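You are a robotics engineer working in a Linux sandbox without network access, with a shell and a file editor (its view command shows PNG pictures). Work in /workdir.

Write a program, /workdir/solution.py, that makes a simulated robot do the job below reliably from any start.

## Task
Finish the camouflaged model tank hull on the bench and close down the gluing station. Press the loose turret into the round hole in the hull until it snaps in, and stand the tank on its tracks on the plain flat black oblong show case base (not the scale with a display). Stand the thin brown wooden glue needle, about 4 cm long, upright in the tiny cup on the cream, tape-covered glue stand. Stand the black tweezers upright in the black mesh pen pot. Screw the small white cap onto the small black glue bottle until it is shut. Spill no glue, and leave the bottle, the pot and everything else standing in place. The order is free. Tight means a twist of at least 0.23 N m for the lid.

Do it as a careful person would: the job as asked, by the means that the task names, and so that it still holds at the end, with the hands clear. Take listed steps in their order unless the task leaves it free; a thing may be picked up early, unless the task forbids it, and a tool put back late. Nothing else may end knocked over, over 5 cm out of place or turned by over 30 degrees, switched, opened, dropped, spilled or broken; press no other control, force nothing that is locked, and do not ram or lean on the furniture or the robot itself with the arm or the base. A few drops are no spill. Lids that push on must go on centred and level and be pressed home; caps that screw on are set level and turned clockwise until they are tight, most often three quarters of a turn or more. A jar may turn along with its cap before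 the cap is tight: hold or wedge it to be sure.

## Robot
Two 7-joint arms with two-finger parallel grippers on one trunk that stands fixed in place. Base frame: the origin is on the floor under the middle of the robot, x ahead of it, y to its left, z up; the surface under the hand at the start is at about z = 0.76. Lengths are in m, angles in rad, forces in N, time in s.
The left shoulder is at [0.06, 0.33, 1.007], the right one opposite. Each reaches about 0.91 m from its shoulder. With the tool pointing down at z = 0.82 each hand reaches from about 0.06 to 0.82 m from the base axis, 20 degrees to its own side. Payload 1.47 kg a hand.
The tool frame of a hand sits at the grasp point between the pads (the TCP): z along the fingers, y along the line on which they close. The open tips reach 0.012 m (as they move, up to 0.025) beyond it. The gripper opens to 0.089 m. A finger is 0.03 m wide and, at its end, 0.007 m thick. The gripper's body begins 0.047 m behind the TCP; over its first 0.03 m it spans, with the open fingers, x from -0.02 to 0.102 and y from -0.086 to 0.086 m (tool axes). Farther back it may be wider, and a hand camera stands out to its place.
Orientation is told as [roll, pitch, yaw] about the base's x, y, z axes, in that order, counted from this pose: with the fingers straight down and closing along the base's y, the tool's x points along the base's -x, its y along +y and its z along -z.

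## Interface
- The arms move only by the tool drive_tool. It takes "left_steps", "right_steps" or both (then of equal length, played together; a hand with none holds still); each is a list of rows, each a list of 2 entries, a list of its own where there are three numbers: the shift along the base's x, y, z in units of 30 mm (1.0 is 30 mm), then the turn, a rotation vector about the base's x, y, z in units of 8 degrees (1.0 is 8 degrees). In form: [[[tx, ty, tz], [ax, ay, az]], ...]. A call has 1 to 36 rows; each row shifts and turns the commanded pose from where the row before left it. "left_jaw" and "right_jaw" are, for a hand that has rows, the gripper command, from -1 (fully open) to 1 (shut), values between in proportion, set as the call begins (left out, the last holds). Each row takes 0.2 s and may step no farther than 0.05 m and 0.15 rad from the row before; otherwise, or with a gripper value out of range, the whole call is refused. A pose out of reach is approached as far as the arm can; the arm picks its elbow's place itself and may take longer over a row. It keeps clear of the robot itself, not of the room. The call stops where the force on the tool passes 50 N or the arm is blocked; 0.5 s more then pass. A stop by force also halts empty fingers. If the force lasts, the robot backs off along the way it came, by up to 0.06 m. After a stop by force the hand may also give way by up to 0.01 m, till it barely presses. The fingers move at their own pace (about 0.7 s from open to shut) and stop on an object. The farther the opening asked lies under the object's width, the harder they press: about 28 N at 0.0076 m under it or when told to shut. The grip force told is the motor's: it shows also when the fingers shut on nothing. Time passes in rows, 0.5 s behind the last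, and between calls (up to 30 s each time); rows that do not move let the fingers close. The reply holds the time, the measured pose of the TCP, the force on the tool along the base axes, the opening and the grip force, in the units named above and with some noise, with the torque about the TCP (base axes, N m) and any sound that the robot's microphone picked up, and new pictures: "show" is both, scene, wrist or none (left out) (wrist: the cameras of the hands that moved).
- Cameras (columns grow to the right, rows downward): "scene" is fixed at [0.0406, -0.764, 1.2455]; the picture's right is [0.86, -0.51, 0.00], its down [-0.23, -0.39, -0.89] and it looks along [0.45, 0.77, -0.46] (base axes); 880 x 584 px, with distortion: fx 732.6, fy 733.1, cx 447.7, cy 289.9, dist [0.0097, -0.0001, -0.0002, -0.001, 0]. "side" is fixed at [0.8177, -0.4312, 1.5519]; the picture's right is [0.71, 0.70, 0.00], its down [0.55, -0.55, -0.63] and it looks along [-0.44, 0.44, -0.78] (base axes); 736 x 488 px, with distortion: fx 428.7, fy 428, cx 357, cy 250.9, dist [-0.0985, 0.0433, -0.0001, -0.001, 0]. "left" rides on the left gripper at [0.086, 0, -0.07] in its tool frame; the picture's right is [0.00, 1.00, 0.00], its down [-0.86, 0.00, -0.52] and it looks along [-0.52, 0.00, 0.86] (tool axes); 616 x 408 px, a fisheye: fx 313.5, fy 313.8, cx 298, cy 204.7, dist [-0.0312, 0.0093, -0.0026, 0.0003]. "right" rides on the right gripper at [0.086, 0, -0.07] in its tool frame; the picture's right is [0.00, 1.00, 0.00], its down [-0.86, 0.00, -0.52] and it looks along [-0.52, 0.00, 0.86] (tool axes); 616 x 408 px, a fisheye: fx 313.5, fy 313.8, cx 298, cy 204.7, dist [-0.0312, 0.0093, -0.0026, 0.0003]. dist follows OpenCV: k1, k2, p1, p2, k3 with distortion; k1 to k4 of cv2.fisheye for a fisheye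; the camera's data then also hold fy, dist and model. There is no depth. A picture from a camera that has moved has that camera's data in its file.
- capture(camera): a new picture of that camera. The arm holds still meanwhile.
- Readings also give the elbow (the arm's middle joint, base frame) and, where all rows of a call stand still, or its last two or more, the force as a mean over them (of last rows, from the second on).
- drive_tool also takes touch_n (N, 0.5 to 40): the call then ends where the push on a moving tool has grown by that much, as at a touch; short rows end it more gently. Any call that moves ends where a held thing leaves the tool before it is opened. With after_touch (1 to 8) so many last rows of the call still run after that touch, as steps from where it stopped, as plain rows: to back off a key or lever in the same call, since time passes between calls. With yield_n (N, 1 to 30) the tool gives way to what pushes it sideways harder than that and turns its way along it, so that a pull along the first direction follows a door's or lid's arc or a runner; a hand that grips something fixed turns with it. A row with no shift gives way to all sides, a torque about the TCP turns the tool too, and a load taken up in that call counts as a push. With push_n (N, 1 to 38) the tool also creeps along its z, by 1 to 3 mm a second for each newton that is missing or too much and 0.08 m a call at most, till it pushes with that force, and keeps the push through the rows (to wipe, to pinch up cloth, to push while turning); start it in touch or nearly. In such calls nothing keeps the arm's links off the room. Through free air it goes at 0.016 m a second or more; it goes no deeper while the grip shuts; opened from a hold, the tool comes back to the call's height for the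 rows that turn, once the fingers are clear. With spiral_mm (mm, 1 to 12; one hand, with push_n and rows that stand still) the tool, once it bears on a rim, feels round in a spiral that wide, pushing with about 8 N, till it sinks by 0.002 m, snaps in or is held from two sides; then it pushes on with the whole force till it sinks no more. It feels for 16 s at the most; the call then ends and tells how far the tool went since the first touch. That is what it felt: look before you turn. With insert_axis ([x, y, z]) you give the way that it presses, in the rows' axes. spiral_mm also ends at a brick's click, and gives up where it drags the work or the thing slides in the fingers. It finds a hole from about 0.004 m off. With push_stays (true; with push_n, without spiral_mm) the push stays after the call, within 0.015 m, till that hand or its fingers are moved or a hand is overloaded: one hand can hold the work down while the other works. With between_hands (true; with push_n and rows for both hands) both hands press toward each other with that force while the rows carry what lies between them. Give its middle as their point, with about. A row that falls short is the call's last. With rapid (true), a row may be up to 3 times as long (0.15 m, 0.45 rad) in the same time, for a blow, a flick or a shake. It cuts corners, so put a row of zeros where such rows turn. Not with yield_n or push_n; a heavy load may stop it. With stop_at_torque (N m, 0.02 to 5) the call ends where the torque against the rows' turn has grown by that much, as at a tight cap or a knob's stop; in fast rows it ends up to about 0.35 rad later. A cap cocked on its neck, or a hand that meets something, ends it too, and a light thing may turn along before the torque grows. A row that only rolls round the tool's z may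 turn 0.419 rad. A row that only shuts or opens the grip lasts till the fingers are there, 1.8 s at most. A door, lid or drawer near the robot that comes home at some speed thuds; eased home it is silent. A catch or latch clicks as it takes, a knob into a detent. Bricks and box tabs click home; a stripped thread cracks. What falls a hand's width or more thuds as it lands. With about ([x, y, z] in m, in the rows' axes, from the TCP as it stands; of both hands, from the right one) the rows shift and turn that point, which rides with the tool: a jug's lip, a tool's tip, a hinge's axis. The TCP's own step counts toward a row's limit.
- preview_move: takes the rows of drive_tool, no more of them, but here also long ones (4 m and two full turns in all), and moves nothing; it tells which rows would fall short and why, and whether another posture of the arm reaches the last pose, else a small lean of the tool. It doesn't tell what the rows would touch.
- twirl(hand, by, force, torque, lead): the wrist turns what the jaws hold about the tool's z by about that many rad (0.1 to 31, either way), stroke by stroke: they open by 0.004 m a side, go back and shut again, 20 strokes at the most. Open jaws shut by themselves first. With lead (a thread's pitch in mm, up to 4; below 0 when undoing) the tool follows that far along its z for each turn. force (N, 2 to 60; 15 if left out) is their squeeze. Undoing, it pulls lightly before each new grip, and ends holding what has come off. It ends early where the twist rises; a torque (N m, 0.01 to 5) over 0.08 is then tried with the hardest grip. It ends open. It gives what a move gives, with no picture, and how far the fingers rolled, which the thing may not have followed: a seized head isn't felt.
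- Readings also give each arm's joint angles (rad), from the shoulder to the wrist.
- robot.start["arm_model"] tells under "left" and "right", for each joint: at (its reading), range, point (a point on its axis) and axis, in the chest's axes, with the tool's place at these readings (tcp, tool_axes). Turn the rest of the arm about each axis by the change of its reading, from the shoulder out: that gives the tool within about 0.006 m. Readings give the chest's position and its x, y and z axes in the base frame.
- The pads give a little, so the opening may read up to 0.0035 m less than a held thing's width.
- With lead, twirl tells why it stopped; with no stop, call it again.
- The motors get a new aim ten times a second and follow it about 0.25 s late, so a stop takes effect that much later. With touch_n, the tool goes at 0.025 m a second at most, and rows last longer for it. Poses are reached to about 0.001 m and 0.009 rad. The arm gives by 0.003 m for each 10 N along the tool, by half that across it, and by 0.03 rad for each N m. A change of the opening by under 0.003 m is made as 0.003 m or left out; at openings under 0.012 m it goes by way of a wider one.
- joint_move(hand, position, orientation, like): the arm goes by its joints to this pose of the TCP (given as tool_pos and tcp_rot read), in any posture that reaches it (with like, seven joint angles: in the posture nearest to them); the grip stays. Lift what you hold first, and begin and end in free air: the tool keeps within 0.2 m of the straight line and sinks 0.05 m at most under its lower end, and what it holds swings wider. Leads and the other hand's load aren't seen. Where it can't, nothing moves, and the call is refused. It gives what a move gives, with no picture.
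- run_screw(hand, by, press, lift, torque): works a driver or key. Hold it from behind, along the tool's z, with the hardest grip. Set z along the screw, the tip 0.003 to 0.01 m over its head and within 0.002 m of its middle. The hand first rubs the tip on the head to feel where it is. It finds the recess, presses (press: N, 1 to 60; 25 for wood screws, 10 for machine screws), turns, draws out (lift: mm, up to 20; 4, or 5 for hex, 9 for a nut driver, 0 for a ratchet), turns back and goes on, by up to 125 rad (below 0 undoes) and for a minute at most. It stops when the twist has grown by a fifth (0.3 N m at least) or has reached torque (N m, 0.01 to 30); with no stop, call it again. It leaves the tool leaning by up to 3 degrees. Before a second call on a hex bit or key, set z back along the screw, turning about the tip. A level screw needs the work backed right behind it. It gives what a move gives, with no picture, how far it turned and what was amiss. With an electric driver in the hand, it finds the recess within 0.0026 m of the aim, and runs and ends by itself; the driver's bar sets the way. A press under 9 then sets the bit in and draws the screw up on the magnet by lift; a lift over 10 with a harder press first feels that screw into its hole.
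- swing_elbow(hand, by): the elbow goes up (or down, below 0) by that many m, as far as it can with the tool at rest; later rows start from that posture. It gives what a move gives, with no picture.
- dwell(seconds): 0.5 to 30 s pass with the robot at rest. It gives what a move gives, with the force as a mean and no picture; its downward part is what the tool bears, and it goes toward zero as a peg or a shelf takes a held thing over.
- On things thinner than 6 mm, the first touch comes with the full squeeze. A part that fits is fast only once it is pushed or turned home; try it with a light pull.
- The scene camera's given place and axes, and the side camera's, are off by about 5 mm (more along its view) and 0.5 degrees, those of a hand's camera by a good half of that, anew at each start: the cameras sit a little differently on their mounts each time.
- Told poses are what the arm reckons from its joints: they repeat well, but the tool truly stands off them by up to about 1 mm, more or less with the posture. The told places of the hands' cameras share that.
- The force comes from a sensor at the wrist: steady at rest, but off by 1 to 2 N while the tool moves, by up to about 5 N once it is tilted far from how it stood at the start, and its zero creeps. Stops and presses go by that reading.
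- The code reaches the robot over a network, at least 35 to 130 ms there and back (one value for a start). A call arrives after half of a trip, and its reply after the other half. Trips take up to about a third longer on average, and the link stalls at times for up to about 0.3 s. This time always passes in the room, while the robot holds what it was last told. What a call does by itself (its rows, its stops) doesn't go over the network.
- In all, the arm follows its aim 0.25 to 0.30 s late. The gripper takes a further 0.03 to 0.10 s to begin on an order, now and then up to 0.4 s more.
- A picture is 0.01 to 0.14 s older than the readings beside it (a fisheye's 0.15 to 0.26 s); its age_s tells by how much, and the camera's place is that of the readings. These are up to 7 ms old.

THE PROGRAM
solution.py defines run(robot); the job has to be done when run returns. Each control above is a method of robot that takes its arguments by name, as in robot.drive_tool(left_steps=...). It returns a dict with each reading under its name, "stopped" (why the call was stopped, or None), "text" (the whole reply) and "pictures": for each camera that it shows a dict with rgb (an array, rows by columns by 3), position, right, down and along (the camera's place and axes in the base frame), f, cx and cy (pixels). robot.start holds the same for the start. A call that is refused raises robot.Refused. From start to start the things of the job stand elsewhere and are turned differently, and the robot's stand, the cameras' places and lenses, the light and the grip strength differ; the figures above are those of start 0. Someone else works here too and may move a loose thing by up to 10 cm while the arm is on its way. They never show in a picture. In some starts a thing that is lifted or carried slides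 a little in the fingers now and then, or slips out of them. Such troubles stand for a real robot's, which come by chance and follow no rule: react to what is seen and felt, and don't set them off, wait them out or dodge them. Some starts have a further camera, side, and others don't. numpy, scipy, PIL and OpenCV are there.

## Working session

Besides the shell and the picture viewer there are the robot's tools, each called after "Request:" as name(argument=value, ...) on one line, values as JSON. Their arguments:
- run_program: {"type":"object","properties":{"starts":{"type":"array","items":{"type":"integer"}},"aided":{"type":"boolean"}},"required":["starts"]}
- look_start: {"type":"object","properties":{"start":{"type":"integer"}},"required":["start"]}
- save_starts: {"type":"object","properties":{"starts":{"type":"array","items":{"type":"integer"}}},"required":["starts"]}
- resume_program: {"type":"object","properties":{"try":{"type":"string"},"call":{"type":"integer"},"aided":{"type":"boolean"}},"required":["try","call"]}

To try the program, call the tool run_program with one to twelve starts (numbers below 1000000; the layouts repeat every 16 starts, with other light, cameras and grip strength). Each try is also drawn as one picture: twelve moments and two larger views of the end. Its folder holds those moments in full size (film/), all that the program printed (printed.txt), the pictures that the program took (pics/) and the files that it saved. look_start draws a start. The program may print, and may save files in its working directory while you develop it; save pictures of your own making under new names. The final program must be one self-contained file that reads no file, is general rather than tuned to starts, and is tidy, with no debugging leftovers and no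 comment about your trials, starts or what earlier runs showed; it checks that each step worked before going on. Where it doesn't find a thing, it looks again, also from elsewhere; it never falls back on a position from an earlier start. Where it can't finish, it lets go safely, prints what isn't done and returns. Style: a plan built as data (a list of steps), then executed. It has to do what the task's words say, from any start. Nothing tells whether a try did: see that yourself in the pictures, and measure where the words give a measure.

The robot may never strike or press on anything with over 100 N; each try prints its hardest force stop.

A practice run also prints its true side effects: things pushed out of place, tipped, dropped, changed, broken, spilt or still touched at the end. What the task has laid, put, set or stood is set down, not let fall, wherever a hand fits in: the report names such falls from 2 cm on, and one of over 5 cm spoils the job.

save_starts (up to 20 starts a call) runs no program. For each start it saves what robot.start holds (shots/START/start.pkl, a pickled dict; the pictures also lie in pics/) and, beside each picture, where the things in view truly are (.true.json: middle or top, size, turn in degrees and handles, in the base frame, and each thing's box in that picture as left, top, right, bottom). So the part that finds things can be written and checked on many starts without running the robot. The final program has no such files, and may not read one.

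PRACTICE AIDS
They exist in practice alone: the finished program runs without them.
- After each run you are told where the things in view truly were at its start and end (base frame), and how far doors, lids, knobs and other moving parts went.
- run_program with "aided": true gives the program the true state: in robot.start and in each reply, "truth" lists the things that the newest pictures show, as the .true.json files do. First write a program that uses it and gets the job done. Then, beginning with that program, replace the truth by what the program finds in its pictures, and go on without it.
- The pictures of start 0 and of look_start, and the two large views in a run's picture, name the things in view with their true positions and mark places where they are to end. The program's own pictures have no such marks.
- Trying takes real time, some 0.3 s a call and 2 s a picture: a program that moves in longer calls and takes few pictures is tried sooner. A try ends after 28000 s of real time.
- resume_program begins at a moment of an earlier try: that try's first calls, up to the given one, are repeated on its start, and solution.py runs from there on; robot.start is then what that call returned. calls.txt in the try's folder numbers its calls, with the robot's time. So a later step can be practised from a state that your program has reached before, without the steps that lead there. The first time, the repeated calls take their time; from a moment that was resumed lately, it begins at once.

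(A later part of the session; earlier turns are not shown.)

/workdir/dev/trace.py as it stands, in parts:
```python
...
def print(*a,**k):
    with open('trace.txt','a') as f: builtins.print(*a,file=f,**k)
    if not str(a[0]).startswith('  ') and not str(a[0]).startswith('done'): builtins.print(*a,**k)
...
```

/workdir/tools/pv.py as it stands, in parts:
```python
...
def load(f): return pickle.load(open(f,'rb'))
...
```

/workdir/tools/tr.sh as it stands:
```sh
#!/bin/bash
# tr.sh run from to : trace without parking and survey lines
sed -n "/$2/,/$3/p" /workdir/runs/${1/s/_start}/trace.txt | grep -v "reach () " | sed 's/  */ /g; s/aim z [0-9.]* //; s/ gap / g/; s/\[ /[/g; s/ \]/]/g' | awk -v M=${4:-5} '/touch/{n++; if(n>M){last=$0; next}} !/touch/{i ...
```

```bash
cd /workdir; cat src/c_hand.py; ls runs/068_start63/pics | head -80 | tr '\n' ' '
```

```text
# --------------------------------------------------------------------------------------- motion

DOWNWARD = np.diag([-1.0, 1.0, -1.0])       # tool axes at roll, pitch and yaw 0
TRUNK = np.array([(0.06, y, z, 0.065) for y in (0.33, -0.33) for z in (0.78, 0.86, 0.94)]
                 + [(-0.1, 0, z, 0.04) for z in np.arange(0.8, 1.6, 0.06)])
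NO_LOAD = np.zeros((0, 4))
HEADROOM = 0.012                            # least clearance of the fingers and their load in flight
FLIGHT_LEVELS = [0.82, 0.835, 0.85, 0.88, 0.92, 0.97, 1.03, 1.1]


@dataclass
class Way:
    """One way of doing something: the poses that a hand goes through, and what speaks against it."""
    hand: "Hand"
    poses: list
    gap: float
    cost: float = 0.0
    grip: "Grip" = None                     # by which it takes something
    groping: float = math.inf               # what it costs if there is something in the way of the fingers


@dataclass
class Route:
    """How a hand gets to a way and on through it: the key poses, and the trail of its postures."""
    cost: float
    way: Way
    keys: list
    by_joints: bool                         # whether it first has to go by its joints to the trail's start
    trail: np.ndarray = None


def rows_through(place, axes, poses):
    """The shifts and turns that lead from the place and axes through the poses."""
    turns = tool_axes(poses) @ np.swapaxes([axes, *tool_axes(poses[:-1])], 1, 2)
    return np.c_[np.diff([place, *poses[:, :3]], axis=0), Rotation.from_matrix(turns).as_rotvec()]


def in_short_rows(rows):
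    """The same motion, with rows that are too long for the robot cut into equal parts."""
    parts = np.maximum(np.ceil(np.maximum(norm(rows[:, :3]) / 0.049, norm(rows[:, 3:]) / 0.148)), 1).astype(int)
    return list(np.repeat(rows / parts[:, None], parts, 0))


def penalty(clearance, least, ample):
    """0 with ample clearance, rising to 3 at the least that is allowed, endless below that."""
    return np.where(clearance < least, np.inf, 3 * np.clip((ample - clearance) / (ample - least), 0, 1) ** 2)


def crowding(arms, other):
    """Penalty for how close an arm, in any array of postures, comes to the other; both are given as balls."""
    cost = penalty(np.minimum(ball_gap(arms[..., LINKS, :], other), ball_gap(arms, other[LINKS])), 0.04, 0.08)
    close = norm(arms[..., 0, :3] - other[0, :3]) < 0.35
    near = arms[close]
    bodies = np.minimum(ball_gap(near[:, BODY], other[:LINKS.start]), ball_gap(near[:, FINGERS], other[BODY]))
    cost[close] += penalty(bodies, 0.004, 0.03) + penalty(ball_gap(near[:, FINGERS], other[FINGERS]), 0.0, 0.005)
    return cost


def flight_cost(room, place, axes, gap, load):
    """Penalty for how close a hand and its load come to things at these places in the air."""
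    fingers, body = hand_balls(gap)
    ends = room.clearance(carried(np.vstack([fingers, load]), place, axes), CLUTTER)
    return (penalty(room.clearance(carried(body, place, axes), CLUTTER), 0.005, 0.03)
            + np.where(ends < HEADROOM, np.inf, 0))


class Hand:
    """One arm with its gripper: readings, straight moves, and routes that keep clear of everything."""

    def __init__(self, robot, side, readings):
        self.robot, self.side, self.readings = robot, side, readings
        self.chain = Chain(robot.start["arm_model"][side], robot.start["chest position"])
        self.other = None
        self.hold = None                        # what the hand has picked up
        self.aim = None                         # the commanded place and axes, while they are known
        self.rest = np.array([0.3, math.copysign(0.44, self.chain.shoulder[1]), 1.12])

    def read(self, name):
        return np.array(self.readings[f"{self.side}_{name}"])

    place = property(lambda self: self.read("tool_pos"))
    axes = property(lambda self: Rotation.from_euler("xyz", self.read("tcp_rot")).as_matrix() @ DOWNWARD)
    joints = property(lambda self: self.read("joint angles"))
    gap = property(lambda self: float(self.read("finger_gap")))
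    load = property(lambda self: self.hold.balls if self.hold else NO_LOAD)
    airy = property(lambda self: AIRY + len(self.load) * 0.008)

    @property
    def pose(self):
        axes = self.axes
        return np.r_[self.place, math.atan2(axes[0, 1], -axes[1, 1]), math.atan2(axes[2, 0], -axes[2, 2])]

    def call(self, control, **arguments):
        try:
            reply = getattr(self.robot, control)(**arguments)
        except self.robot.Refused as refusal:
            raise Setback(f"{control} was refused: {refusal}") from None
        self.readings.update(reply)
        return reply

    def picture(self):
        self.call("dwell", seconds=0.5)         # a picture is older than the readings beside it
        return self.robot.capture(camera=self.side)["pictures"][self.side]

    def steps(self, rows):
        """The robot's form of the rows; here a row is a shift in m and a rotation vector in rad."""
        return {f"{self.side}_steps": [[(row[:3] / 0.03).tolist(), (row[3:] / (8 * DEG)).tolist()]
                                       for row in np.asarray(rows, float)]}

    def drive(self, rows, gap=None, **options):
        options.update(self.steps(rows))
        if gap is not None:
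            options[f"{self.side}_jaw"] = float(np.clip(1 - 2 * gap / WIDE_OPEN, -1, 1))
        aim, self.aim = self.aim, None
        reply = self.call("drive_tool", **options)
        self.check_hold()
        if gap is not None and not reply["stopped"]:
            self.aim = aim
        return reply

    def check_hold(self):
        if self.hold and self.gap < self.hold.grip.width / 2:
            raise Slip(f"the {self.hold.name} slipped out of the fingers")

    def set_gap(self, gap):
        self.drive(np.zeros((1, 6)), gap)

    def line(self, *poses, step=None, **options):
        """Straight through the poses, turning the short way round; tells why it stopped, if it did."""
        step = step or (0.03 if self.hold else 0.04)
        keys = np.array([self.pose, *poses])
        keys[:, 3] = np.unwrap(keys[:, 3])
        (place, axes), rows = self.aim or (self.place, self.axes), []
        for a, b in zip(keys, keys[1:]):
            count = max(math.ceil(norm(b[:3] - a[:3]) / step), math.ceil(norm(b[3:] - a[3:]) / 0.13), 1)
            if rows and rows[-1][:3] @ (b - a)[:3] < 0.9 * norm(rows[-1][:3]) * norm((b - a)[:3]):
                rows.append(np.zeros(6))        # the arm would cut the corner otherwise
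            rows += in_short_rows(rows_through(place, axes, between([a, b], count)[1:]))
            place, axes = b[:3], tool_axes(b)
        for first in range(0, len(rows), 36):
            reply = self.drive(rows[first:first + 36], **options)
            if reply["stopped"]:
                return reply["stopped"]
            if any("out of reach" in key for key in reply):
                raise Setback(f"the {self.side} arm was at the end of its reach")
        self.aim = place, axes
        return None

    def go(self, *poses, **options):
        """Like line, but the hand has to get there."""
        for _ in range(3):
            stopped = self.line(*poses, **options)
            if stopped and "left the tool" not in stopped:
                raise Setback(f"the {self.side} hand was {stopped}")
            if not stopped:
                if norm(self.place - poses[-1][:3]) < 0.002 and abs(self.axes - tool_axes(poses[-1])).max() < 0.03:
                    return
                self.aim, poses = None, poses[-1:]
        raise Setback(f"the {self.side} hand did not reach its place")

    def touch(self, pose, force=3.0, step=0.002):
        """Slowly toward the pose; tells whether something was met on the way."""
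        return bool(self.line(pose, step=step, touch_n=force))

    def press(self, rows, force):
        """Push down with the force through the rows, then ease off."""
        self.drive(rows, push_n=force)
        self.drive([[0, 0, 0.0003 * max(self.lift() - 3, 0), 0, 0, 0]])

    def lift(self):
        """The steady upward force on the hand."""
        self.drive(np.zeros((4, 6)))
        return self.read("mean force")[2]

    def balls(self, q=None, gap=None):
        """Balls round the whole arm, as it stands unless told otherwise."""
        q = self.joints if q is None else q
        hand = carried(np.vstack(hand_balls(self.gap if gap is None else gap)), *self.chain.forward(q)[:2])
        return np.concatenate([hand, self.chain.link_balls(q)], -2)

    def arm_cost(self, room, trails, gap):
        """Penalty for trails of postures: strain, and closeness to the room and to the robot.

        A trail that begins in the present posture may take a few steps to get out of a tight spot.
        """
        balls = self.balls(trails, gap)
        body, links = balls[..., BODY, :], balls[..., LINKS, :]
        own = np.minimum(ball_gap(np.concatenate([balls[..., :LINKS.start:3, :], links[..., 2:, :]], -2), TRUNK),
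                         ball_gap(body, links[..., :4, :]))
        cost = (penalty(room.clearance(links[..., 1:, :], CLUTTER), 0.01, 0.04) + penalty(own, 0.0, 0.03)
                + penalty(self.chain.leeway(trails).min(-1), 0.12, 0.3) / 3 + self.chain.strain(trails))
        cost += crowding(balls, self.other.balls())
        leaving = np.logical_and.accumulate(np.isinf(cost), -1) & (norm(trails - self.joints) < 0.6)
        return 0.5 * (np.where(leaving, 3, cost).max(-1) + cost[..., -1])

    def rated(self, room, routes, postures):
        """The routes that the arm can follow from the postures, with that cost added."""
        if not routes:
            return []
        trails, miss = self.chain.follow(np.array(postures), between([route.keys for route in routes], 12))
        steps = norm(np.diff(trails, axis=1))
        costs = self.arm_cost(room, trails, max(route.way.gap for route in routes)) + 0.04 * steps.sum(1)
        costs[(miss > 0.001) | (steps.max(1) > 0.9)] = np.inf
        return [replace(route, cost=route.cost + cost, trail=trail)
                for route, cost, trail in zip(routes, costs, trails) if np.isfinite(cost)]

    def direct_routes(self, room, ways, here, q, gap, load):
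        """Routes up, across and down from the pose here, which leave the posture to the robot."""
        routes, haste = [], 2 if len(load) else 1
        for way in ways:
            first = way.poses[0]
            short = wrap(first[3] - here[3])
            for swing in (short, short - math.copysign(math.tau, short))[:1 + (abs(short) > 0.6)]:
                poses = np.add(way.poses, [0, 0, 0, here[3] + swing - first[3], 0])
                heights = np.unique(np.maximum(FLIGHT_LEVELS, min(here[2], first[2])))
                legs = np.array([[here, raised(here, z), raised(poses[0], z), poses[0]] for z in heights])
                paths = between(legs[:, 1:], 14)
                cost = flight_cost(room, paths[..., :3], tool_axes(paths), gap, load).max(-1)
                cost += haste * (2 * norm(np.diff(legs[..., :3], axis=1)).sum(1) + 0.15 * abs(swing))
                if np.isfinite(cost.min()):
                    routes.append(Route(way.cost + cost.min(), way, [*legs[cost.argmin()], *poses[1:]], False))
        return self.rated(room, routes, [q] * len(routes))

    def joint_routes(self, room, ways):
        """Routes by the joints to a fresh posture high above each way's first pose."""
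        routes, postures = [], []
        for way in ways:
            above = raised(way.poses[0], self.airy)
            for q in self.chain.good_postures(above, 4):
                effort = 2 * norm(above[:3] - self.place) + 0.1 * norm(q - self.joints) + (6 if self.hold else 0.8)
                routes.append(Route(way.cost + effort, way, [above, *way.poses], True))
                postures.append(q)
        return self.rated(room, routes, postures)

    def swing_keys(self, room, start, goal):
        """Postures through which the joints can go from start to goal, or None."""
        halfway = (start + goal) / 2
        rests = self.chain.good_postures(np.r_[self.rest, 0, 0], 3)
        for via in ([], [halfway - [0, 0.3 * np.sign(halfway[1]), 0, 0, 0, 0, 0]], *([q] for q in rests)):
            keys = np.array([start, *via, goal])
            trail = between(keys, 30)
            flight = flight_cost(room, *self.chain.forward(trail)[:2], self.gap, self.load).max()
            if np.isfinite(flight + self.arm_cost(room, trail, self.gap)):
                return keys
        return None

    def move_joints(self, goal, depth=0):
        """Go by the joints to the posture, in halves where the robot finds no way."""
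        place, axes = self.chain.forward(goal)[:2]
        with warnings.catch_warnings():
            warnings.simplefilter("ignore")     # any of the angles will do where they aren't unique
            angles = Rotation.from_matrix(axes @ DOWNWARD).as_euler("xyz")
        try:
            reply = self.call("joint_move", hand=self.side, position=place.tolist(),
                              orientation=angles.tolist(), like=goal.tolist())
        except Setback:
            if depth == 2:
                raise
            self.move_joints((self.joints + goal) / 2, depth + 1)
            return self.move_joints(goal, depth + 1)
        self.aim = None
        self.check_hold()
        if reply["stopped"]:
            raise Setback(f"the {self.side} arm was {reply['stopped']}")

    def rise(self, room):
        """Up to where the posture may change, and toward the shoulder if the arm is too short otherwise."""
        top, inward = raised(self.pose, self.airy), compass(bearing(self.chain.shoulder - self.place))
        for pull in (0, 0.06, 0.12, 0.18):
            way = Way(self, [moved(top, inward * pull)], self.gap)
            for route in self.direct_routes(room, [way], self.pose, self.joints, self.gap, self.load):
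                return self.go(*route.keys[1:])
        return self.go(top)

    def travel(self, room, route):
        """Go along the route to the first pose of its way, unless it turns out to be barred; tells which."""
        if not route.by_joints:
            rows = rows_through(self.place, self.axes, between(route.keys, 7)[1:])
            if any("fall short" in key for key in self.call("preview_move", **self.steps(rows))):
                return False
            up, across, down = route.keys[1:4]
            self.go(up, (up + across) / 2, across, down)
            return True
        self.rise(room)
        keys = self.swing_keys(room, self.joints, route.trail[0])
        if keys is None:
            return False
        for a, b in zip(keys, keys[1:]):
            for q in between([a, b], math.ceil(abs(b - a)[:6].max() / 0.7 + 0.01))[1:]:
                self.move_joints(q)
        self.go(route.way.poses[0])
        return True


def cleared(room, ways, gap, load):
    """The ways with their first pose raised as far as it takes to fly there."""
    kept = []
    for way in ways:
        firsts = np.add(way.poses[0], np.outer(np.arange(0, 0.2, 0.005), [0, 0, 1, 0, 0]))
        cost = flight_cost(room, firsts[:, :3], tool_axes(firsts), gap, load) + 0.06 * np.arange(len(firsts))
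        best = cost.argmin()
        if np.isfinite(cost[best]):
            kept.append(replace(way, poses=[firsts[best], *way.poses[1:]], cost=way.cost + 0.06 * best))
    return kept


def feasible(room, ways):
    """The ways on which the hand itself stays clear of things, with their closeness added to the cost."""
    kept = []
    for way in ways:
        path = between([way.poses[0], *way.poses], 5)
        fingers, body = (carried(balls, path[:, :3], tool_axes(path)) for balls in hand_balls(way.gap))
        cost = (penalty(room.clearance(body, BENCH), 0.003, 0.02)
                + np.minimum(penalty(room.clearance(fingers), 0.0, 0.008), way.groping)).max()
        if np.isfinite(cost):
            kept.append(replace(way, cost=way.cost + float(cost)))
    return kept


def plan_routes(room, work_room, ways, then=None):
    """Routes to the ways, the best first.

    work_room is the room without what the ways are meant to touch.  then tells, for a route, the
    cost of what has to follow it.
    """
    routes = []
    for hand in dict.fromkeys(way.hand for way in ways):
        own = feasible(work_room, cleared(room, [way for way in ways if way.hand is hand], hand.gap, hand.load))
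        routes += hand.direct_routes(room, own, hand.pose, hand.joints, hand.gap, hand.load)
        routes += hand.joint_routes(room, own)
    routes.sort(key=lambda route: route.cost)
    if then:
        whole, least = [], math.inf
        for route in routes[:150]:
            if whole and route.cost + least - 0.5 > whole[0].cost:
                break
            more = then(route)
            if np.isfinite(more):
                least = min(least, more, 3.0)
                whole = sorted(whole + [replace(route, cost=route.cost + more)], key=lambda route: route.cost)
        routes = whole
    if not routes:
        raise OutOfReach("no arm can get there")
    return routes
000_left.json 000_left.png 000_right.json 000_right.png 000_scene.json 000_scene.png 000_side.json 000_side.png 007_left.json 007_left.png 012_left.json 012_left.png 016_left.json 016_left.png 021_left.json 021_left.png 026_left.json 026_left.png 033_right.json 033_right.png 038_right.json 038_right.png 043_right.json 043_right.png 047_right.json 047_right.png 052_right.json 052_right.png 061_right.json 061_right.png 068_right.json 068_right.png 077_right.json 077_right.png 094_right.json 094_right.png 106_right.json 106_right.png 116_right.json 116_right.png 141_right.json 141_right.png 148_left.json 148_left.png 189_left.json 189_left.png 196_right.json 196_right.png 202_right.json 202_right.png 207_right.json 207_right.png 225_right.json 225_right.png 232_left.json 232_left.png 238_right.json 238_right.png 242_right.json 242_right.png 259_right.json 259_right.png 265_left.json 265_left.png 274_left.json 274_left.png 278_left.json 278_left.png 391_left.json 391_left.png 400_left.json 400_left.png 404_left.json 404_left.png 513_left.json 513_left.png 522_left.json 522_left.png 526_left.json 526_left.png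 
```

```bash
cd /workdir; cat tools/show.py; python3 tools/show.py 068s63:274:half 068s63:400:half 068s63:522:half 068s63:278:half; ls runs/068_start63 runs/068_start63/film; sed -n '/would not go in/,$p' runs/068_start63/trace.txt | grep -n "located" | head -20
```

```text
"""show.py run:idx[:half] ... -> view/show.png (centre crops)"""
import sys; sys.path.insert(0,'/workdir/tools')
from pv import *
ims=[]
for a in sys.argv[1:]:
    r,i,*h=a.split(':'); h=int(h[0]) if h else 130
    d=glob.glob('runs/%s_start%s'%tuple(r.split('s')))[0]
    p=load(glob.glob(d+'/%03d_*.pkl'%int(i))[0]); im=p['rgb']; cx,cy=int(p['cx']),int(p['cy'])
    c=im[max(cy-h,0):cy+h,max(cx-h,0):cx+h]; c=cv2.resize(gam(c),(400,400),interpolation=cv2.INTER_CUBIC); cv2.putText(c,a,(4,14),0,0.5,(0,255,255)); ims.append(c)
while len(ims)%min(len(ims),4): ims.append(0*ims[0])
n=min(len(ims),4); cv2.imwrite('view/show.png',np.vstack([np.hstack(ims[k:k+n]) for k in range(0,len(ims),n)]))
runs/068_start63:
000_v.pkl
001_v.pkl
002_v.pkl
003_v.pkl
004_v.pkl
005_v.pkl
006_v.pkl
007_v.pkl
008_v.pkl
009_v.pkl
010_v.pkl
011_v.pkl
012_v.pkl
013_v.pkl
014_v.pkl
015_v.pkl
016_v.pkl
017_v.pkl
018_v.pkl
019_v.pkl
020_v.pkl
021_v.pkl
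022_v.pkl
023_v.pkl
024_v.pkl
025_v.pkl
026_v.pkl
027_v.pkl
028_v.pkl
029_v.pkl
030_v.pkl
031_v.pkl
032_v.pkl
033_v.pkl
034_v.pkl
035_v.pkl
036_v.pkl
037_v.pkl
038_v.pkl
039_v.pkl
040_v.pkl
041_v.pkl
042_v.pkl
calls.txt
film
film.png
pics
printed.txt
solution.py
trace.txt

runs/068_start63/film:
00_0s.png
01_25s.png
02_77s.png
03_118s.png
04_151s.png
05_224s.png
06_278s.png
07_398s.png
08_493s.png
09_608s.png
10_835s.png
11_885s.png
6:   located [30] turret 0.93 [0.6114 0.2667] -176
9:   located [31] hull 0.98 [0.4257 0.0861] -169
11:   located [32] turret 0.93 [0.6113 0.2673] -176
66:   located [33] turret 0.94 [0.6094 0.2679] -174
69:   located [34] hull 0.98 [0.4228 0.0857] -170
71:   located [35] turret 0.92 [0.6103 0.2688] -174
79:   located [36] tank 0.79 [0.4217 0.0837] -167
83:   located [37] tank 0.79 [0.4209 0.0843] -167
95:   located [38] tank 0.82 [0.4217 0.0835] -167
99:   located [39] tank 0.79 [0.4222 0.0837] -167
102:   located [40] case 0.85 [0.2799 0.2284] 1
104:   located [41] tank 0.79 [0.4214 0.0835] -167
110:   located [42] tank on its base 1.00 [0.2796 0.2287] 1Traceback (most recent call last):
  File "/workdir/tools/show.py", line 6, in <module>
    r,i,*h=a.split(':'); h=int(h[0]) if h else 130
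                           ~~~^^^^^^
ValueError: invalid literal for int() with base 10: 'half'
```

View /workdir/view/show.png

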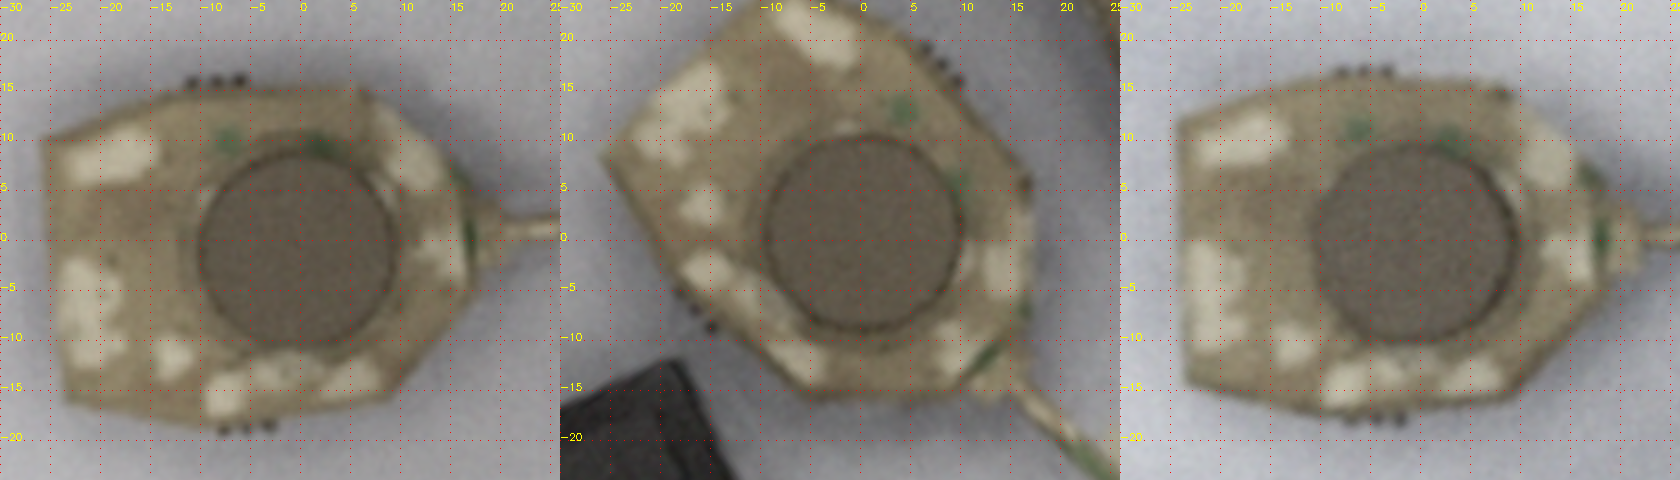

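```bash
cd /workdir; export OMP_NUM_THREADS=1; python3 tools/show.py 068s63:28:110 068s63:29:110 068s63:31:110 068s63:32:110 068s63:34:110 068s63:35:110 068s63:36:110 068s63:37:110; grep -n -B8 -A12 "no arm can get" runs/068_start63/trace.txt | cut -c1-200
```

```text
19-   found cup 0.94 [ 0.3315 -0.0417] 0
20-   found turret 0.83 [0.6134 0.2656] -179
21-   found cap 0.58 [ 0.4788 -0.2216] 0
22-   found tweezers 0.77 [ 0.2821 -0.3013] -85
23-   found needle 0.73 [0.2609 0.1225] -0
24-   reach () right [ 0.4519 -0.2485  0.8561] [45. 31.] ->  cost 0.4 cpu 0.3 t 81
25-   located [10] cap 1.00 [ 0.4797 -0.2201] 0
26-   reach () right [ 0.3  -0.44  1.12] [90. 31.] ->  cost 0.0 cpu 0.2 t 86
27:setback, set the cap on the bottle: no arm can get there
28-   reach () right [ 0.4528 -0.247   0.8661] [45. 31.] ->  cost 0.5 cpu 0.3 t 90
29-   located [11] cap 1.00 [ 0.4795 -0.2203] 0
30-   reach () right [ 0.3  -0.44  1.12] [45. 31.] ->  cost 0.0 cpu 0.1 t 94
31-   handy cpu 8.4 [(2.8, 0.46, -0.13, 45), (2.8, 0.46, -0.13, 135), (2.8, 0.46, -0.13, 225), (2.8, 0.46, -0.13, 315), (2.8, 0.46, -0.13, 0), (2.8, 0.46, -0.13, 90)]
32-   reach ('cap',) right [ 0.4466 -0.2013  0.8261] [330.  31.] -> [ 0.4762 -0.2184  0.789 ] [330.  38.] cost 4.0 cpu 8.1 t 117
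33-   located [12] cap 1.00 [ 0.4793 -0.2206] 0
34-   touch True [ 0.4762 -0.2192  0.7886] [-30.  38.] aim z 0.7850 F [-0.1 -0.3  0.8] gap 0.0256
35-   shut right 0.0177 [ 0.4764 -0.2195  0.7915] [-30.  38.] F [ 0.5 -0.8  0.2]
36-   reach () right [ 0.4574 -0.1285  0.8275] [-30.  38.] -> [ 0.4574 -0.1285  0.7925] [-30.  38.] cost 2.8 cpu 0.2 t 130
37-   touch True [ 0.4567 -0.1292  0.7916] [-30.  38.] aim z 0.7775 F [-0.4 -0.3  0.5] gap 0.0177
38-   reach () right [ 0.4325 -0.1038  0.8261] [315.  31.] ->  cost 0.0 cpu 0.3 t 141
39-   located [13] cap 1.00 [ 0.4592 -0.1311] 0
```

View /workdir/view/show.png

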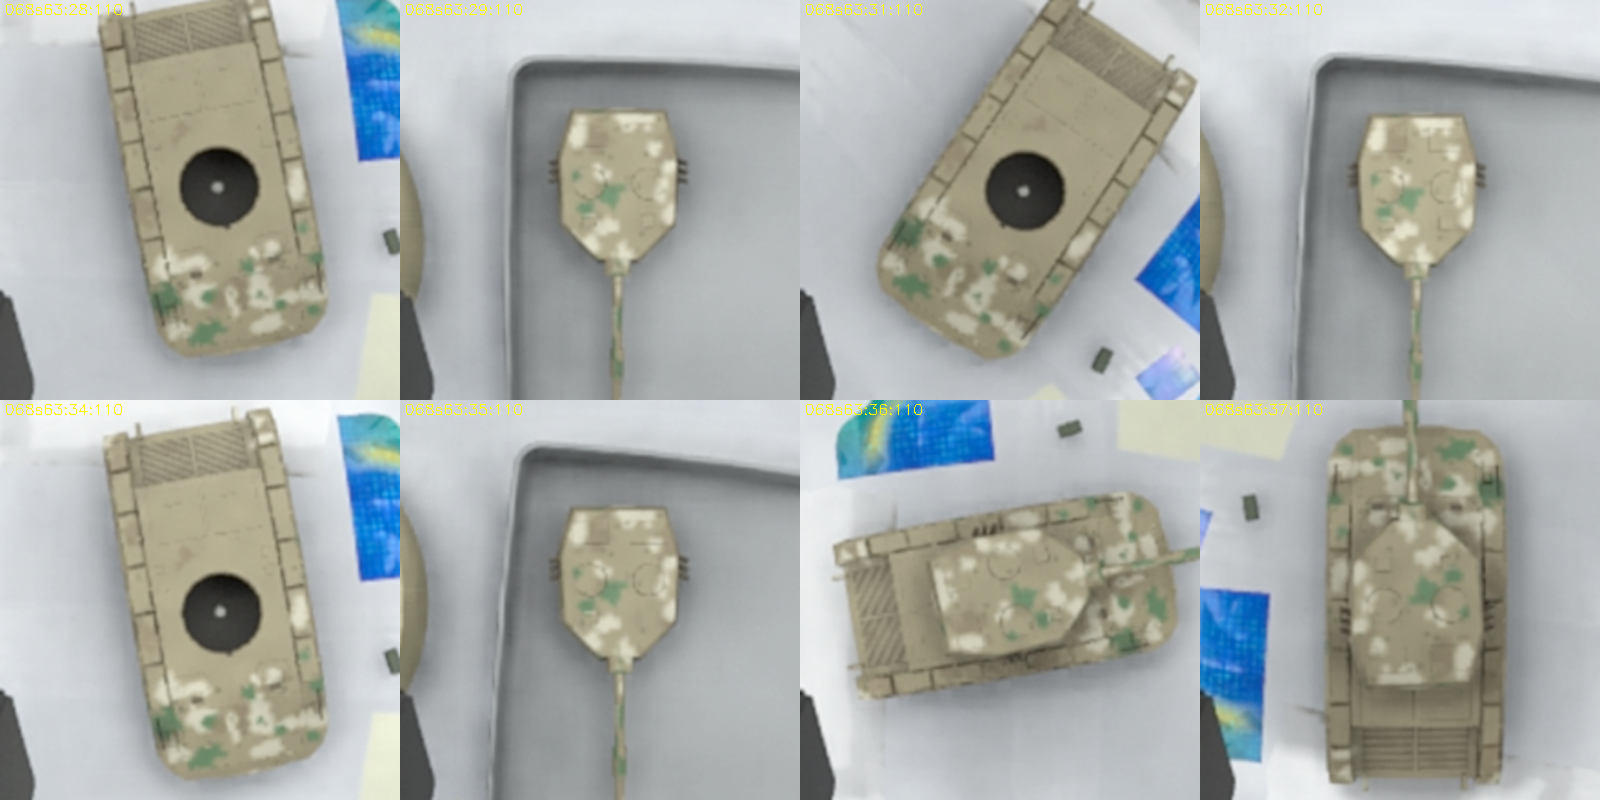

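```bash
cd /workdir; tools/tr.sh 068s70 'done: press the turret' 'zzzz' | head -60; grep -n -B12 -A4 "end of its reach" runs/068_start70/trace.txt | cut -c1-200; ls runs/068_start70/film
```

```text
done: press the turret home
 located [35] tank 0.80 [0.5114 0.2033] -83
 located [36] case 1.00 [0.3796 0.2561] -3
 reach ('tank',) left [0.5162 0.1656 0.8261] [97. 31.] -> [0.5114 0.2033 0.8077] [97. 0.] cost 0.0 cpu 0.5 t 577
 located [37] tank 0.80 [0.5115 0.2034] -82
 touch False [0.5115 0.2025 0.8092] [97. 0.] F [0.4 -0.3 -0.3] g0.0455
 shut left 0.0352 [0.5115 0.2028 0.8091] [98. -0.] F [0.4 -0.2 -0.3]
 STOPPED drive_tool stopped in row 12 (left hand): the held thing left the tool; the commanded pose is now the measured one [0.4278 0.2355 0.8506] [34. 0.] t 590
setback, stand the tank on the show case base: the tank slipped out of the fingers
 located [38] ['tank on its base'] [[]] None
 located [39] ['tank on its base'] [[]] None
 located [40] ['tank on its base'] [[]] None
setback, stand the tank on the show case base: no tank on its base is to be seen
 found fallen tank 0.30 [0.6594 0.4626] 110
 located [51] ['fallen tank'] [[]] None
 found ['fallen tank'] 0.30 None
 found ['fallen tank'] 0.30 None
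 found fallen tank 0.22 [0.3447 0.0383] -121
 located [82] ['fallen tank'] [[0.21]] None
 found ['fallen tank'] 0.22 None
 found ['fallen tank'] 0.22 None
 found fallen tank 0.24 [0.3439 0.0193] -124
 located [113] ['fallen tank'] [[]] None
 found ['fallen tank'] 0.24 None
 found ['fallen tank'] 0.24 None
 found ['fallen tank'] 0.24 None
setback, stand the tank on the show case base: nowhere to be seen: tank
 found ['hull'] 0.24 None
 found ['hull'] 0.24 None
 found ['hull'] 0.24 None
setback, set the turret into the hull: nowhere to be seen: hull
 found ['hull'] 0.24 None
 found ['hull'] 0.24 None
 found ['hull'] 0.24 None
setback, set the turret into the hull: nowhere to be seen: hull
not done: set the turret into the hull
not done: press the turret home
not done: stand the tank on the show case base
79-   reach () left [ 0.6596 -0.1464  0.9531] [315.  31.] ->  cost 0.0 cpu 0.2 t 282
80-   located [19] filled pot 1.00 [ 0.6867 -0.1737] -92
81-done: stand the tweezers in the pen pot
82-   reach () left [0.3  0.44 1.12] [270.  31.] ->  cost 0.0 cpu 0.1 t 289
83-   reach () left [0.3378 0.2042 0.8261] [225.  31.] ->  cost 0.0 cpu 0.3 t 292
84-   located [20] needle 0.96 [0.3119 0.1752] -0
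85-   reach () left [0.3  0.44 1.12] [225.  31.] ->  cost 0.0 cpu 0.1 t 297
86-   reach () left [0.409  0.0365 0.8451] [225.  31.] ->  cost 1.0 cpu 0.3 t 303
87-   located [21] cup 0.94 [0.3821 0.0091] 0
88-   posture off [ 0.76 -0.13  0.63  2.9   2.04 -0.51 -0.73] [ 0.14 -0.28  1.19  2.85  2.33 -0.37 -1.05]
89-   reach ('needle',) left [0.2739 0.1753 0.8261] [-0. 31.] -> [0.2996 0.1752 0.7861] [-0. 57.] cost 2.5 cpu 1.0 t 315
90-   located [22] needle 1.00 [0.3119 0.175 ] -1
91:setback, stand the needle in the glue cup: the left arm was at the end of its reach
92-   reach () left [0.3  0.44 1.12] [135.  31.] ->  cost 0.0 cpu 0.2 t 332
93-   reach () left [0.3119 0.137  0.8261] [90. 31.] ->  cost 0.0 cpu 0.2 t 338
94-   located [23] needle 0.87 [0.3118 0.1746] 0
95-   reach () left [0.3  0.44 1.12] [90. 31.] ->  cost 0.0 cpu 0.1 t 343
00_0s.png
01_35s.png
02_102s.png
03_148s.png
04_240s.png
05_343s.png
06_530s.png
07_726s.png
08_897s.png
09_1050s.png
10_1294s.png
11_1455s.png
```

```bash
cd /workdir; export OMP_NUM_THREADS=1; python3 - <<'E'
import sys; sys.path.insert(0,'tools')
from pv import *
import glob
fs=sorted(glob.glob('runs/068_start70/*_v.pkl'))
for f in fs[36:52]:
    p=load(f); print(f[-9:], np.round(p['position'],3))
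E
python3 tools/show.py 068s70:37:200 068s70:38:200 068s70:39:200 068s70:40:200 068s70:43:200 068s70:44:200 068s70:41:200 068s70:45:200
```

```text
036_v.pkl [0.376 0.259 0.93 ]
037_v.pkl [0.511 0.203 0.93 ]
038_v.pkl [0.379 0.256 0.956]
039_v.pkl [0.378 0.256 0.956]
040_v.pkl [0.379 0.257 0.956]
041_v.pkl [0.31  0.311 1.08 ]
042_v.pkl [0.49  0.462 1.079]
043_v.pkl [0.599 0.312 1.081]
044_v.pkl [0.58  0.102 1.08 ]
045_v.pkl [0.311 0.102 1.08 ]
046_v.pkl [ 0.31  -0.311  1.08 ]
047_v.pkl [ 0.49  -0.461  1.08 ]
048_v.pkl [ 0.6  -0.31  1.08]
049_v.pkl [ 0.58 -0.1   1.08]
050_v.pkl [ 0.31  -0.1    1.079]
051_v.pkl [0.659 0.464 0.93 ]
```

View /workdir/view/show.png

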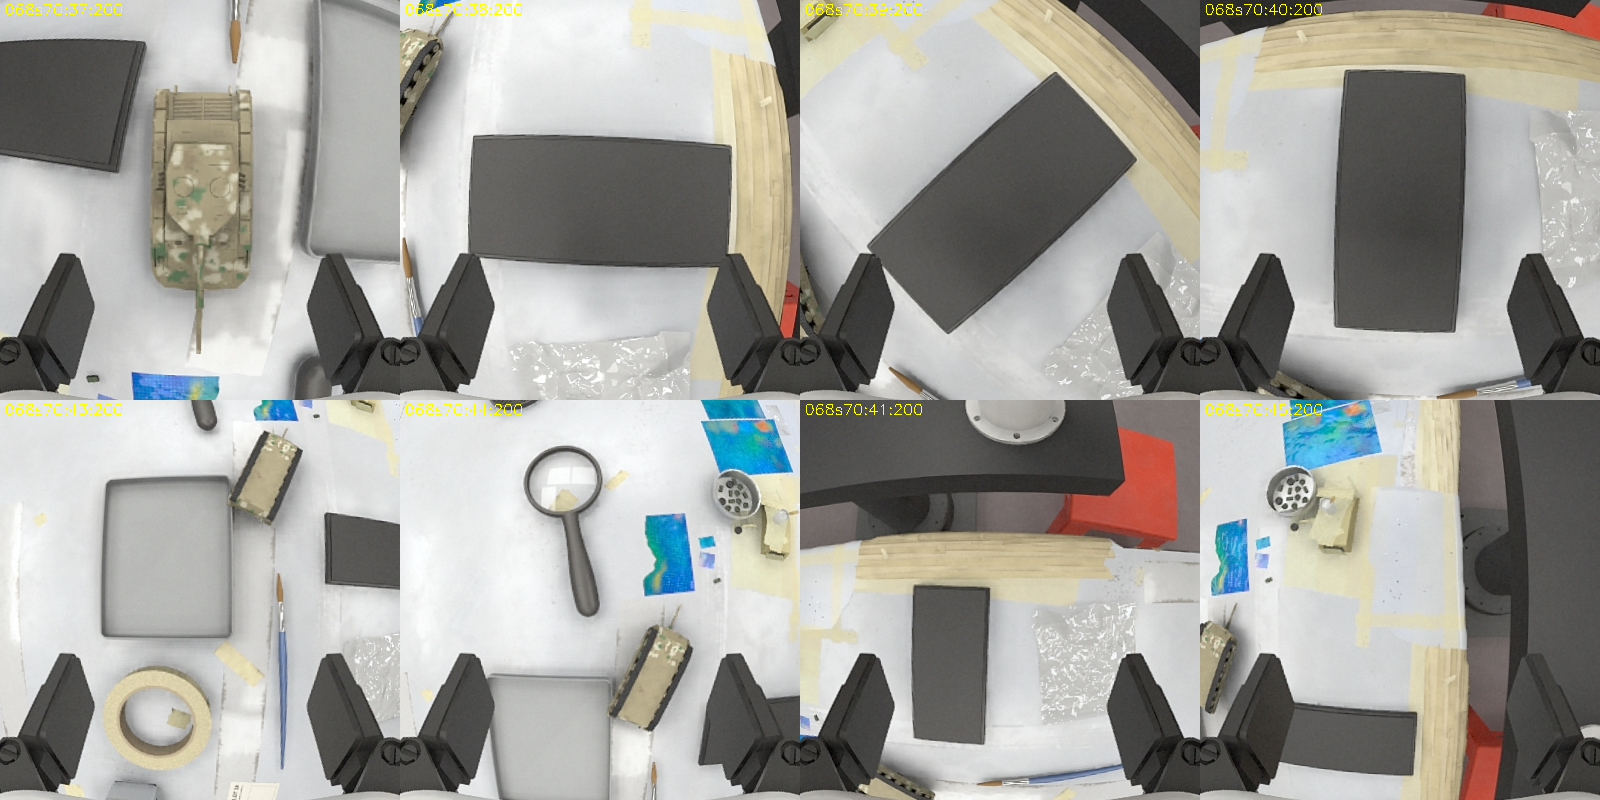

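```bash
cd /workdir; grep -l "tank slipped" runs/*/printed.txt | while read f; do d=$(dirname $f); echo "== $d"; [ -f $d/trace.txt ] && grep -A7 -B3 "left the tool" $d/trace.txt | grep -v "reach () " | grep -B3 -A5 "tank slipped" | sed 's/  */ /g; s/stopped in row \([0-9]*\).*measured one/row \1/' | cut -c1-140; done 2>/dev/null | head -150; sed -n 1,60p src/a_head.py | grep -n "CLUTTER\|AIRY"
```

```text
== runs/031_start6
== runs/037_start21
== runs/037_start25
== runs/041_start27
== runs/042_start29
== runs/054_start49
 touch False [0.3521 0.0778 0.8094] [-5. 0.] aim z 0.8092 F [-0.4 -1. 0.2] gap 0.046
 shut left 0.0348 [0.3521 0.0777 0.8097] [-5. -0.] F [-1. -1.3 0.3]
 STOPPED drive_tool row 5 [0.3464 0.101 0.8501] [-5. -0.] t 614
setback, stand the tank on the show case base: the tank slipped out of the fingers
 [44 t=630] model tank hull: [0.357, 0.078, 0.771] -97.0 -> [0.38, 0.086, 0.771] -124.0 tilt 0
 [44 t=630] model turret: [0.326, 0.08, 0.785] -97.0 -> [0.355, 0.103, 0.784] -124.0 tilt 0
 located [44] ['tank on its base'] [[]] None
== runs/061_start59
 touch False [0.3325 0.081 0.8085] [107. -0.] aim z 0.8092 F [ 0. -0.5 -0.1] gap 0.0461
 shut right 0.0352 [0.3325 0.081 0.8086] [107. -0.] F [-0.3 0. -0.3]
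 STOPPED drive_tool row 5 [0.3289 0.0898 0.8494] [99. -0.] t 519
setback, stand the tank on the show case base: the tank slipped out of the fingers
 located [33] ['tank on its base'] [[]] None
 located [34] ['tank on its base'] [[]] None
== runs/061_start61
 touch False [0.3921 0.1459 0.8094] [91. 1.] aim z 0.8092 F [ 0.2 0.1 -0.1] gap 0.0456
 shut left 0.0352 [0.3921 0.1459 0.8094] [91. 1.] F [0.2 0.2 0. ]
 STOPPED drive_tool row 16 [0.3067 0.2736 0.8502] [13. 1.] t 955
setback, stand the tank on the show case base: the tank slipped out of the fingers
 located [77] ['tank on its base'] [[]] None
 located [78] ['tank on its base'] [[]] None
--
 located [147] tank 0.51 [0.3337 0.2101] 35
 touch True [0.3342 0.2102 0.8161] [35. 0.] aim z 0.8092 F [0.2 0.1 0.5] gap 0.0456
 shut left 0.0328 [0.3341 0.21 0.8163] [35. 0.] F [ 0.2 -0.3 0.5]
 STOPPED drive_tool row 7 [0.3078 0.2707 0.8494] [18. -0.] t 1515
setback, stand the tank on the show case base: the tank slipped out of the fingers
 located [148] ['tank on its base'] [[]] None
 located [149] ['tank on its base'] [[]] None
== runs/067_start50
 shut left 0.0189 [0.2915 0.1339 0.8239] [-179. -0.] F [-1.8 1.3 13.7]
 STOPPED drive_tool row 3 [0.2908 0.1387 0.8439] [180. 0.] t 541
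 heard pop t 541
setback, stand the tank on the show case base: the tank slipped out of the fingers
 located [51] ['tank on its base'] [[]] None
== runs/067_start52
== runs/068_start62
 shut left 0.0356 [0.4316 0.172 0.8084] [-109. -0.] F [0.2 0. 0.1]
 STOPPED drive_tool row 1 [0.4319 0.1726 0.8186] [-109. -1.] t 563
 lift 0.06
setback, press the turret home: the tank slipped out of the fingers
 reach ('tank',) left [0.4191 0.136 0.8261] [71. 31.] -> [0.4313 0.1721 0.8077] [71. 0.] cost 0.0 cpu 0.3 t 580
 located [43] tank 0.83 [0.4329 0.1704] 82
== runs/068_start70
 touch False [0.5115 0.2025 0.8092] [97. 0.] aim z 0.8077 F [ 0.4 -0.3 -0.3] gap 0.0455
 shut left 0.0352 [0.5115 0.2028 0.8091] [98. -0.] F [ 0.4 -0.2 -0.3]
 STOPPED drive_tool row 12 [0.4278 0.2355 0.8506] [34. 0.] t 590
setback, stand the tank on the show case base: the tank slipped out of the fingers
 located [38] ['tank on its base'] [[]] None
 located [39] ['tank on its base'] [[]] None
20:CLUTTER = 0.779         # only the fingers go below this height
21:AIRY = 1.0              # height at which an arm may change its posture
```

```bash
cd /workdir; for d in runs/031_start6 runs/037_start21 runs/037_start25 runs/041_start27 runs/042_start29 runs/065_start0; do echo "== $d"; f=$d/trace.txt; [ -f $f ] || f=$d/printed.txt; grep -v "reach () " $f | grep -B4 -A9 -m1 "\(tank\|hull\) slipped" | sed 's/  */ /g; s/stopped in row \([0-9]*\).*measured one/row \1/' | cut -c1-150; done; tools/tr.sh 061s59 'tank slipped' 'zzz' | head -12; tools/tr.sh 061s61 'tank slipped' 'zzz' | head -12
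```

```text
== runs/031_start6
 [18 t=266] model turret: [0.513, 0.18, 0.805] 7.0 -> [0.515, 0.18, 0.784] 7.0 tilt 0
 reach ('tank',) left [0.516 0.1678 0.8257] [96. 31.] -> [0.5121 0.2053 0.8092] [96. 0.] cost 0.0 cpu 0.1 t 268
 touch False [0.5117 0.2076 0.81 ] [96. 0.] aim z 0.8092 F [ 0.2 -0.2 -0.6] gap 0.0461
 shut left 0.0349 [0.5118 0.2076 0.8102] [96. 0.] F [ 0.3 -0.1 -0.4]
setback, stand the tank on the show case base: the tank slipped out of the fingers
 [20 t=286] model tank hull: [0.51, 0.209, 0.771] 6.0 -> [0.512, 0.214, 0.771] 6.0 tilt 0
 [20 t=286] model turret: [0.515, 0.18, 0.784] 7.0 -> [0.515, 0.184, 0.784] 6.0 tilt 0
 [24 t=301] lid: [0.412, -0.243, 0.829] 75.0 -> [0.412, -0.243, 0.829] 2.0 tilt 0
 search [] missing
 reach ('case',) left [0.38 0.2937 0.8257] [270. 31.] -> cost 0.0 cpu 0.1 t 321
 reach ('tank',) left [0.5084 0.248 0.8257] [-84. 31.] -> [0.5124 0.2105 0.8092] [-84. 0.] cost 0.0 cpu 0.1 t 324
 touch False [0.5123 0.2094 0.8088] [-84. -0.] aim z 0.8092 F [ 0.5 -0.3 -0.7] gap 0.0456
 shut left 0.0356 [0.5122 0.2099 0.8088] [-84. -0.] F [ 0.3 -0.2 -0.7]
 reach ('case',) left [0.3806 0.2557 0.8428] [-3. -0.] -> [0.3806 0.2557 0.8208] [-3. -0.] cost 0.1 cpu 0.1 t 335
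== runs/037_start21
 reach ('tank',) right [0.3562 0.1038 0.8261] [354. 31.] -> [0.394 0.0999 0.8092] [354. 0.] cost 0.0 cpu 0.2 t 399
 located [31] tank 0.66 [0.3957 0.1003] 175 err [ 1.2 -0. ] -0.3
 touch False [0.3958 0.1 0.8095] [-5. 0.] aim z 0.8092 F [ 0.2 0.1 -0.5] gap 0.0455
 shut right 0.0352 [0.3957 0.1 0.8094] [-5. 0.] F [ 0.3 0.1 -0.4]
setback, stand the tank on the show case base: the tank slipped out of the fingers
 [32 t=421] model tank hull: [0.396, 0.101, 0.771] -95.0 -> [0.355, 0.178, 0.778] -84.0 tilt 17
 [32 t=421] model turret: [0.368, 0.102, 0.784] -96.0 -> [0.325, 0.171, 0.791] -85.0 tilt 17
 found tank 0.70 [0.3531 0.1794] -180
 reach ('tank',) left [0.3531 0.1414 0.8261] [90. 31.] -> cost 0.0 cpu 0.2 t 465
 located [42] tank 0.74 [0.3536 0.1773] -175
 reach ('case',) right [0.3152 0.197 0.8261] [90. 31.] -> cost 0.0 cpu 0.1 t 478
 located [43] case 0.83 [0.3131 0.2371] -7 err [1.1 3.1] 1.6
 reach ('tank',) right [0.3915 0.1807 0.8261] [-175. 31.] -> [0.3536 0.1773 0.8092] [-175. 0.] cost 0.0 cpu 0.1 t 482
 located [44] tank 0.77 [0.3529 0.1775] -174
== runs/037_start25
 reach ('tank',) left [0.4108 0.0322 0.8261] [81. 31.] -> [0.417 0.0697 0.8092] [81. 0.] cost 0.0 cpu 0.1 t 381
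 located [30] tank 0.77 [0.4169 0.0696] -100 err [0.5 0.1] -0.6
 touch False [0.4171 0.0692 0.8084] [80. 0.] aim z 0.8092 F [-0.3 0.3 -0.1] gap 0.0456
 shut left 0.0356 [0.4166 0.069 0.8092] [80. 0.] F [-0.2 0.3 -0.1]
setback, stand the tank on the show case base: the tank slipped out of the fingers
 [31 t=399] model turret: [0.413, 0.043, 0.785] -8.0 -> [0.366, 0.002, 0.775] -60.0 tilt 172
 found tank 0.77 [0.2448 0.5455] -94 err [-172.7 475.9] 4.9
 reach ('tank',) left [0.2717 0.5186 0.9611] [135. 31.] -> cost 1.6 cpu 0.2 t 440
 located [41] tank [] None
 found tank 0.67 [0.1537 0.4693] -2 err [-263.8 399.8] 96.5
 reach ('tank',) left [0.1917 0.4693 0.9611] [180. 31.] -> cost 1.6 cpu 0.2 t 488
 located [52] tank [] None
 found tank 0.62 [ 0.2679 -0.1797] 85 err [-149.6 -249.2] -175.6
 reach ('tank',) right [ 0.2679 -0.1417 0.8261] [270. 31.] -> cost 0.0 cpu 0.2 t 537
== runs/041_start27
done: stand the tweezers in the pen pot
done: stand the needle in the glue cup
done: set the turret into the hull
done: press the turret home
setback, stand the tank on the show case base: the tank slipped out of the fingers
setback, stand the tank on the show case base: no tank on its base is to be seen
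setback, stand the tank on the show case base: nowhere to be seen: case
done: stand the tank on the show case base
== runs/042_start29
 reach ('tank',) left [0.3934 0.1819 0.8261] [272. 31.] -> [0.3948 0.1439 0.8092] [272. 0.] cost 0.0 cpu 0.2 t 489
 located [35] tank 0.98 [0.3952 0.1436] 92 err [-0.7 0.1] -0.3
 touch False [0.3955 0.143 0.8093] [-89. 0.] aim z 0.8092 F [-0.5 -0.9 0.7] gap 0.046
 shut left 0.0356 [0.3955 0.1432 0.8092] [-88. -0.] F [-0.2 -1. 0.8]
setback, stand the tank on the show case base: the tank slipped out of the fingers
 [36 t=507] model tank hull: [0.396, 0.14, 0.771] -178.0 -> [0.371, 0.176, 0.771] 153.0 tilt 0
 [36 t=507] model turret: [0.397, 0.17, 0.784] 176.0 -> [0.387, 0.202, 0.784] 148.0 tilt 0
 located [36] tank on its base [] None
 located [37] tank on its base [] None
 located [38] tank on its base [] None
setback, stand the tank on the show case base: no tank on its base is to be seen
 found tank 0.99 [0.3783 0.1807] 62 err [5.7 1.6] -0.8
 reach ('tank',) left [0.3783 0.2187 0.8261] [270. 31.] -> cost 0.0 cpu 0.2 t 573
 located [49] tank 0.99 [0.3741 0.1795] 64 err [1.5 0.4] 0.8
== runs/065_start0
setback, stand the tank on the show case base: the tank slipped out of the fingers
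 located [33] ['tank on its base'] [[]] None
 located [34] ['tank on its base'] [[]] None
 located [35] ['tank on its base'] [[]] None
setback, stand the tank on the show case base: no tank on its base is to be seen
 found tank 0.74 [0.3264 0.0922] -38
 located [46] tank 0.75 [0.3268 0.0949] -38
 located [47] case 0.69 [0.2699 0.2408] -5
 reach ('tank',) right [0.3568 0.0715 0.8261] [142. 31.] -> [0.3268 0.0949 0.8092] [142. 0.] cost 0.0 cpu 0.1 t 640
 located [48] tank 0.80 [0.3283 0.0941] -38
 touch False [0.3287 0.0944 0.8099] [141. 0.] F [0. -0.1 -0.2] g0.0456
 shut right 0.0343 [0.3288 0.0944 0.8098] [141. 0.] F [-0.2 -0.2 -0.3]
setback, stand the tank on the show case base: the tank slipped out of the fingers
 located [77] ['tank on its base'] [[]] None
 located [78] ['tank on its base'] [[]] None
 located [79] ['tank on its base'] [[]] None
setback, stand the tank on the show case base: no tank on its base is to be seen
 found tank 0.48 [0.3156 0.2289] 28
 located [90] ['tank'] [[0.37]] None
 found tank 0.50 [0.32 0.2297] 24
 located [101] ['tank'] [[0.4]] None
 found tank 0.48 [0.3198 0.2295] 25
 located [112] tank 0.45 [0.3207 0.2282] 29
 located [113] case 0.87 [0.3001 0.2816] 17
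```

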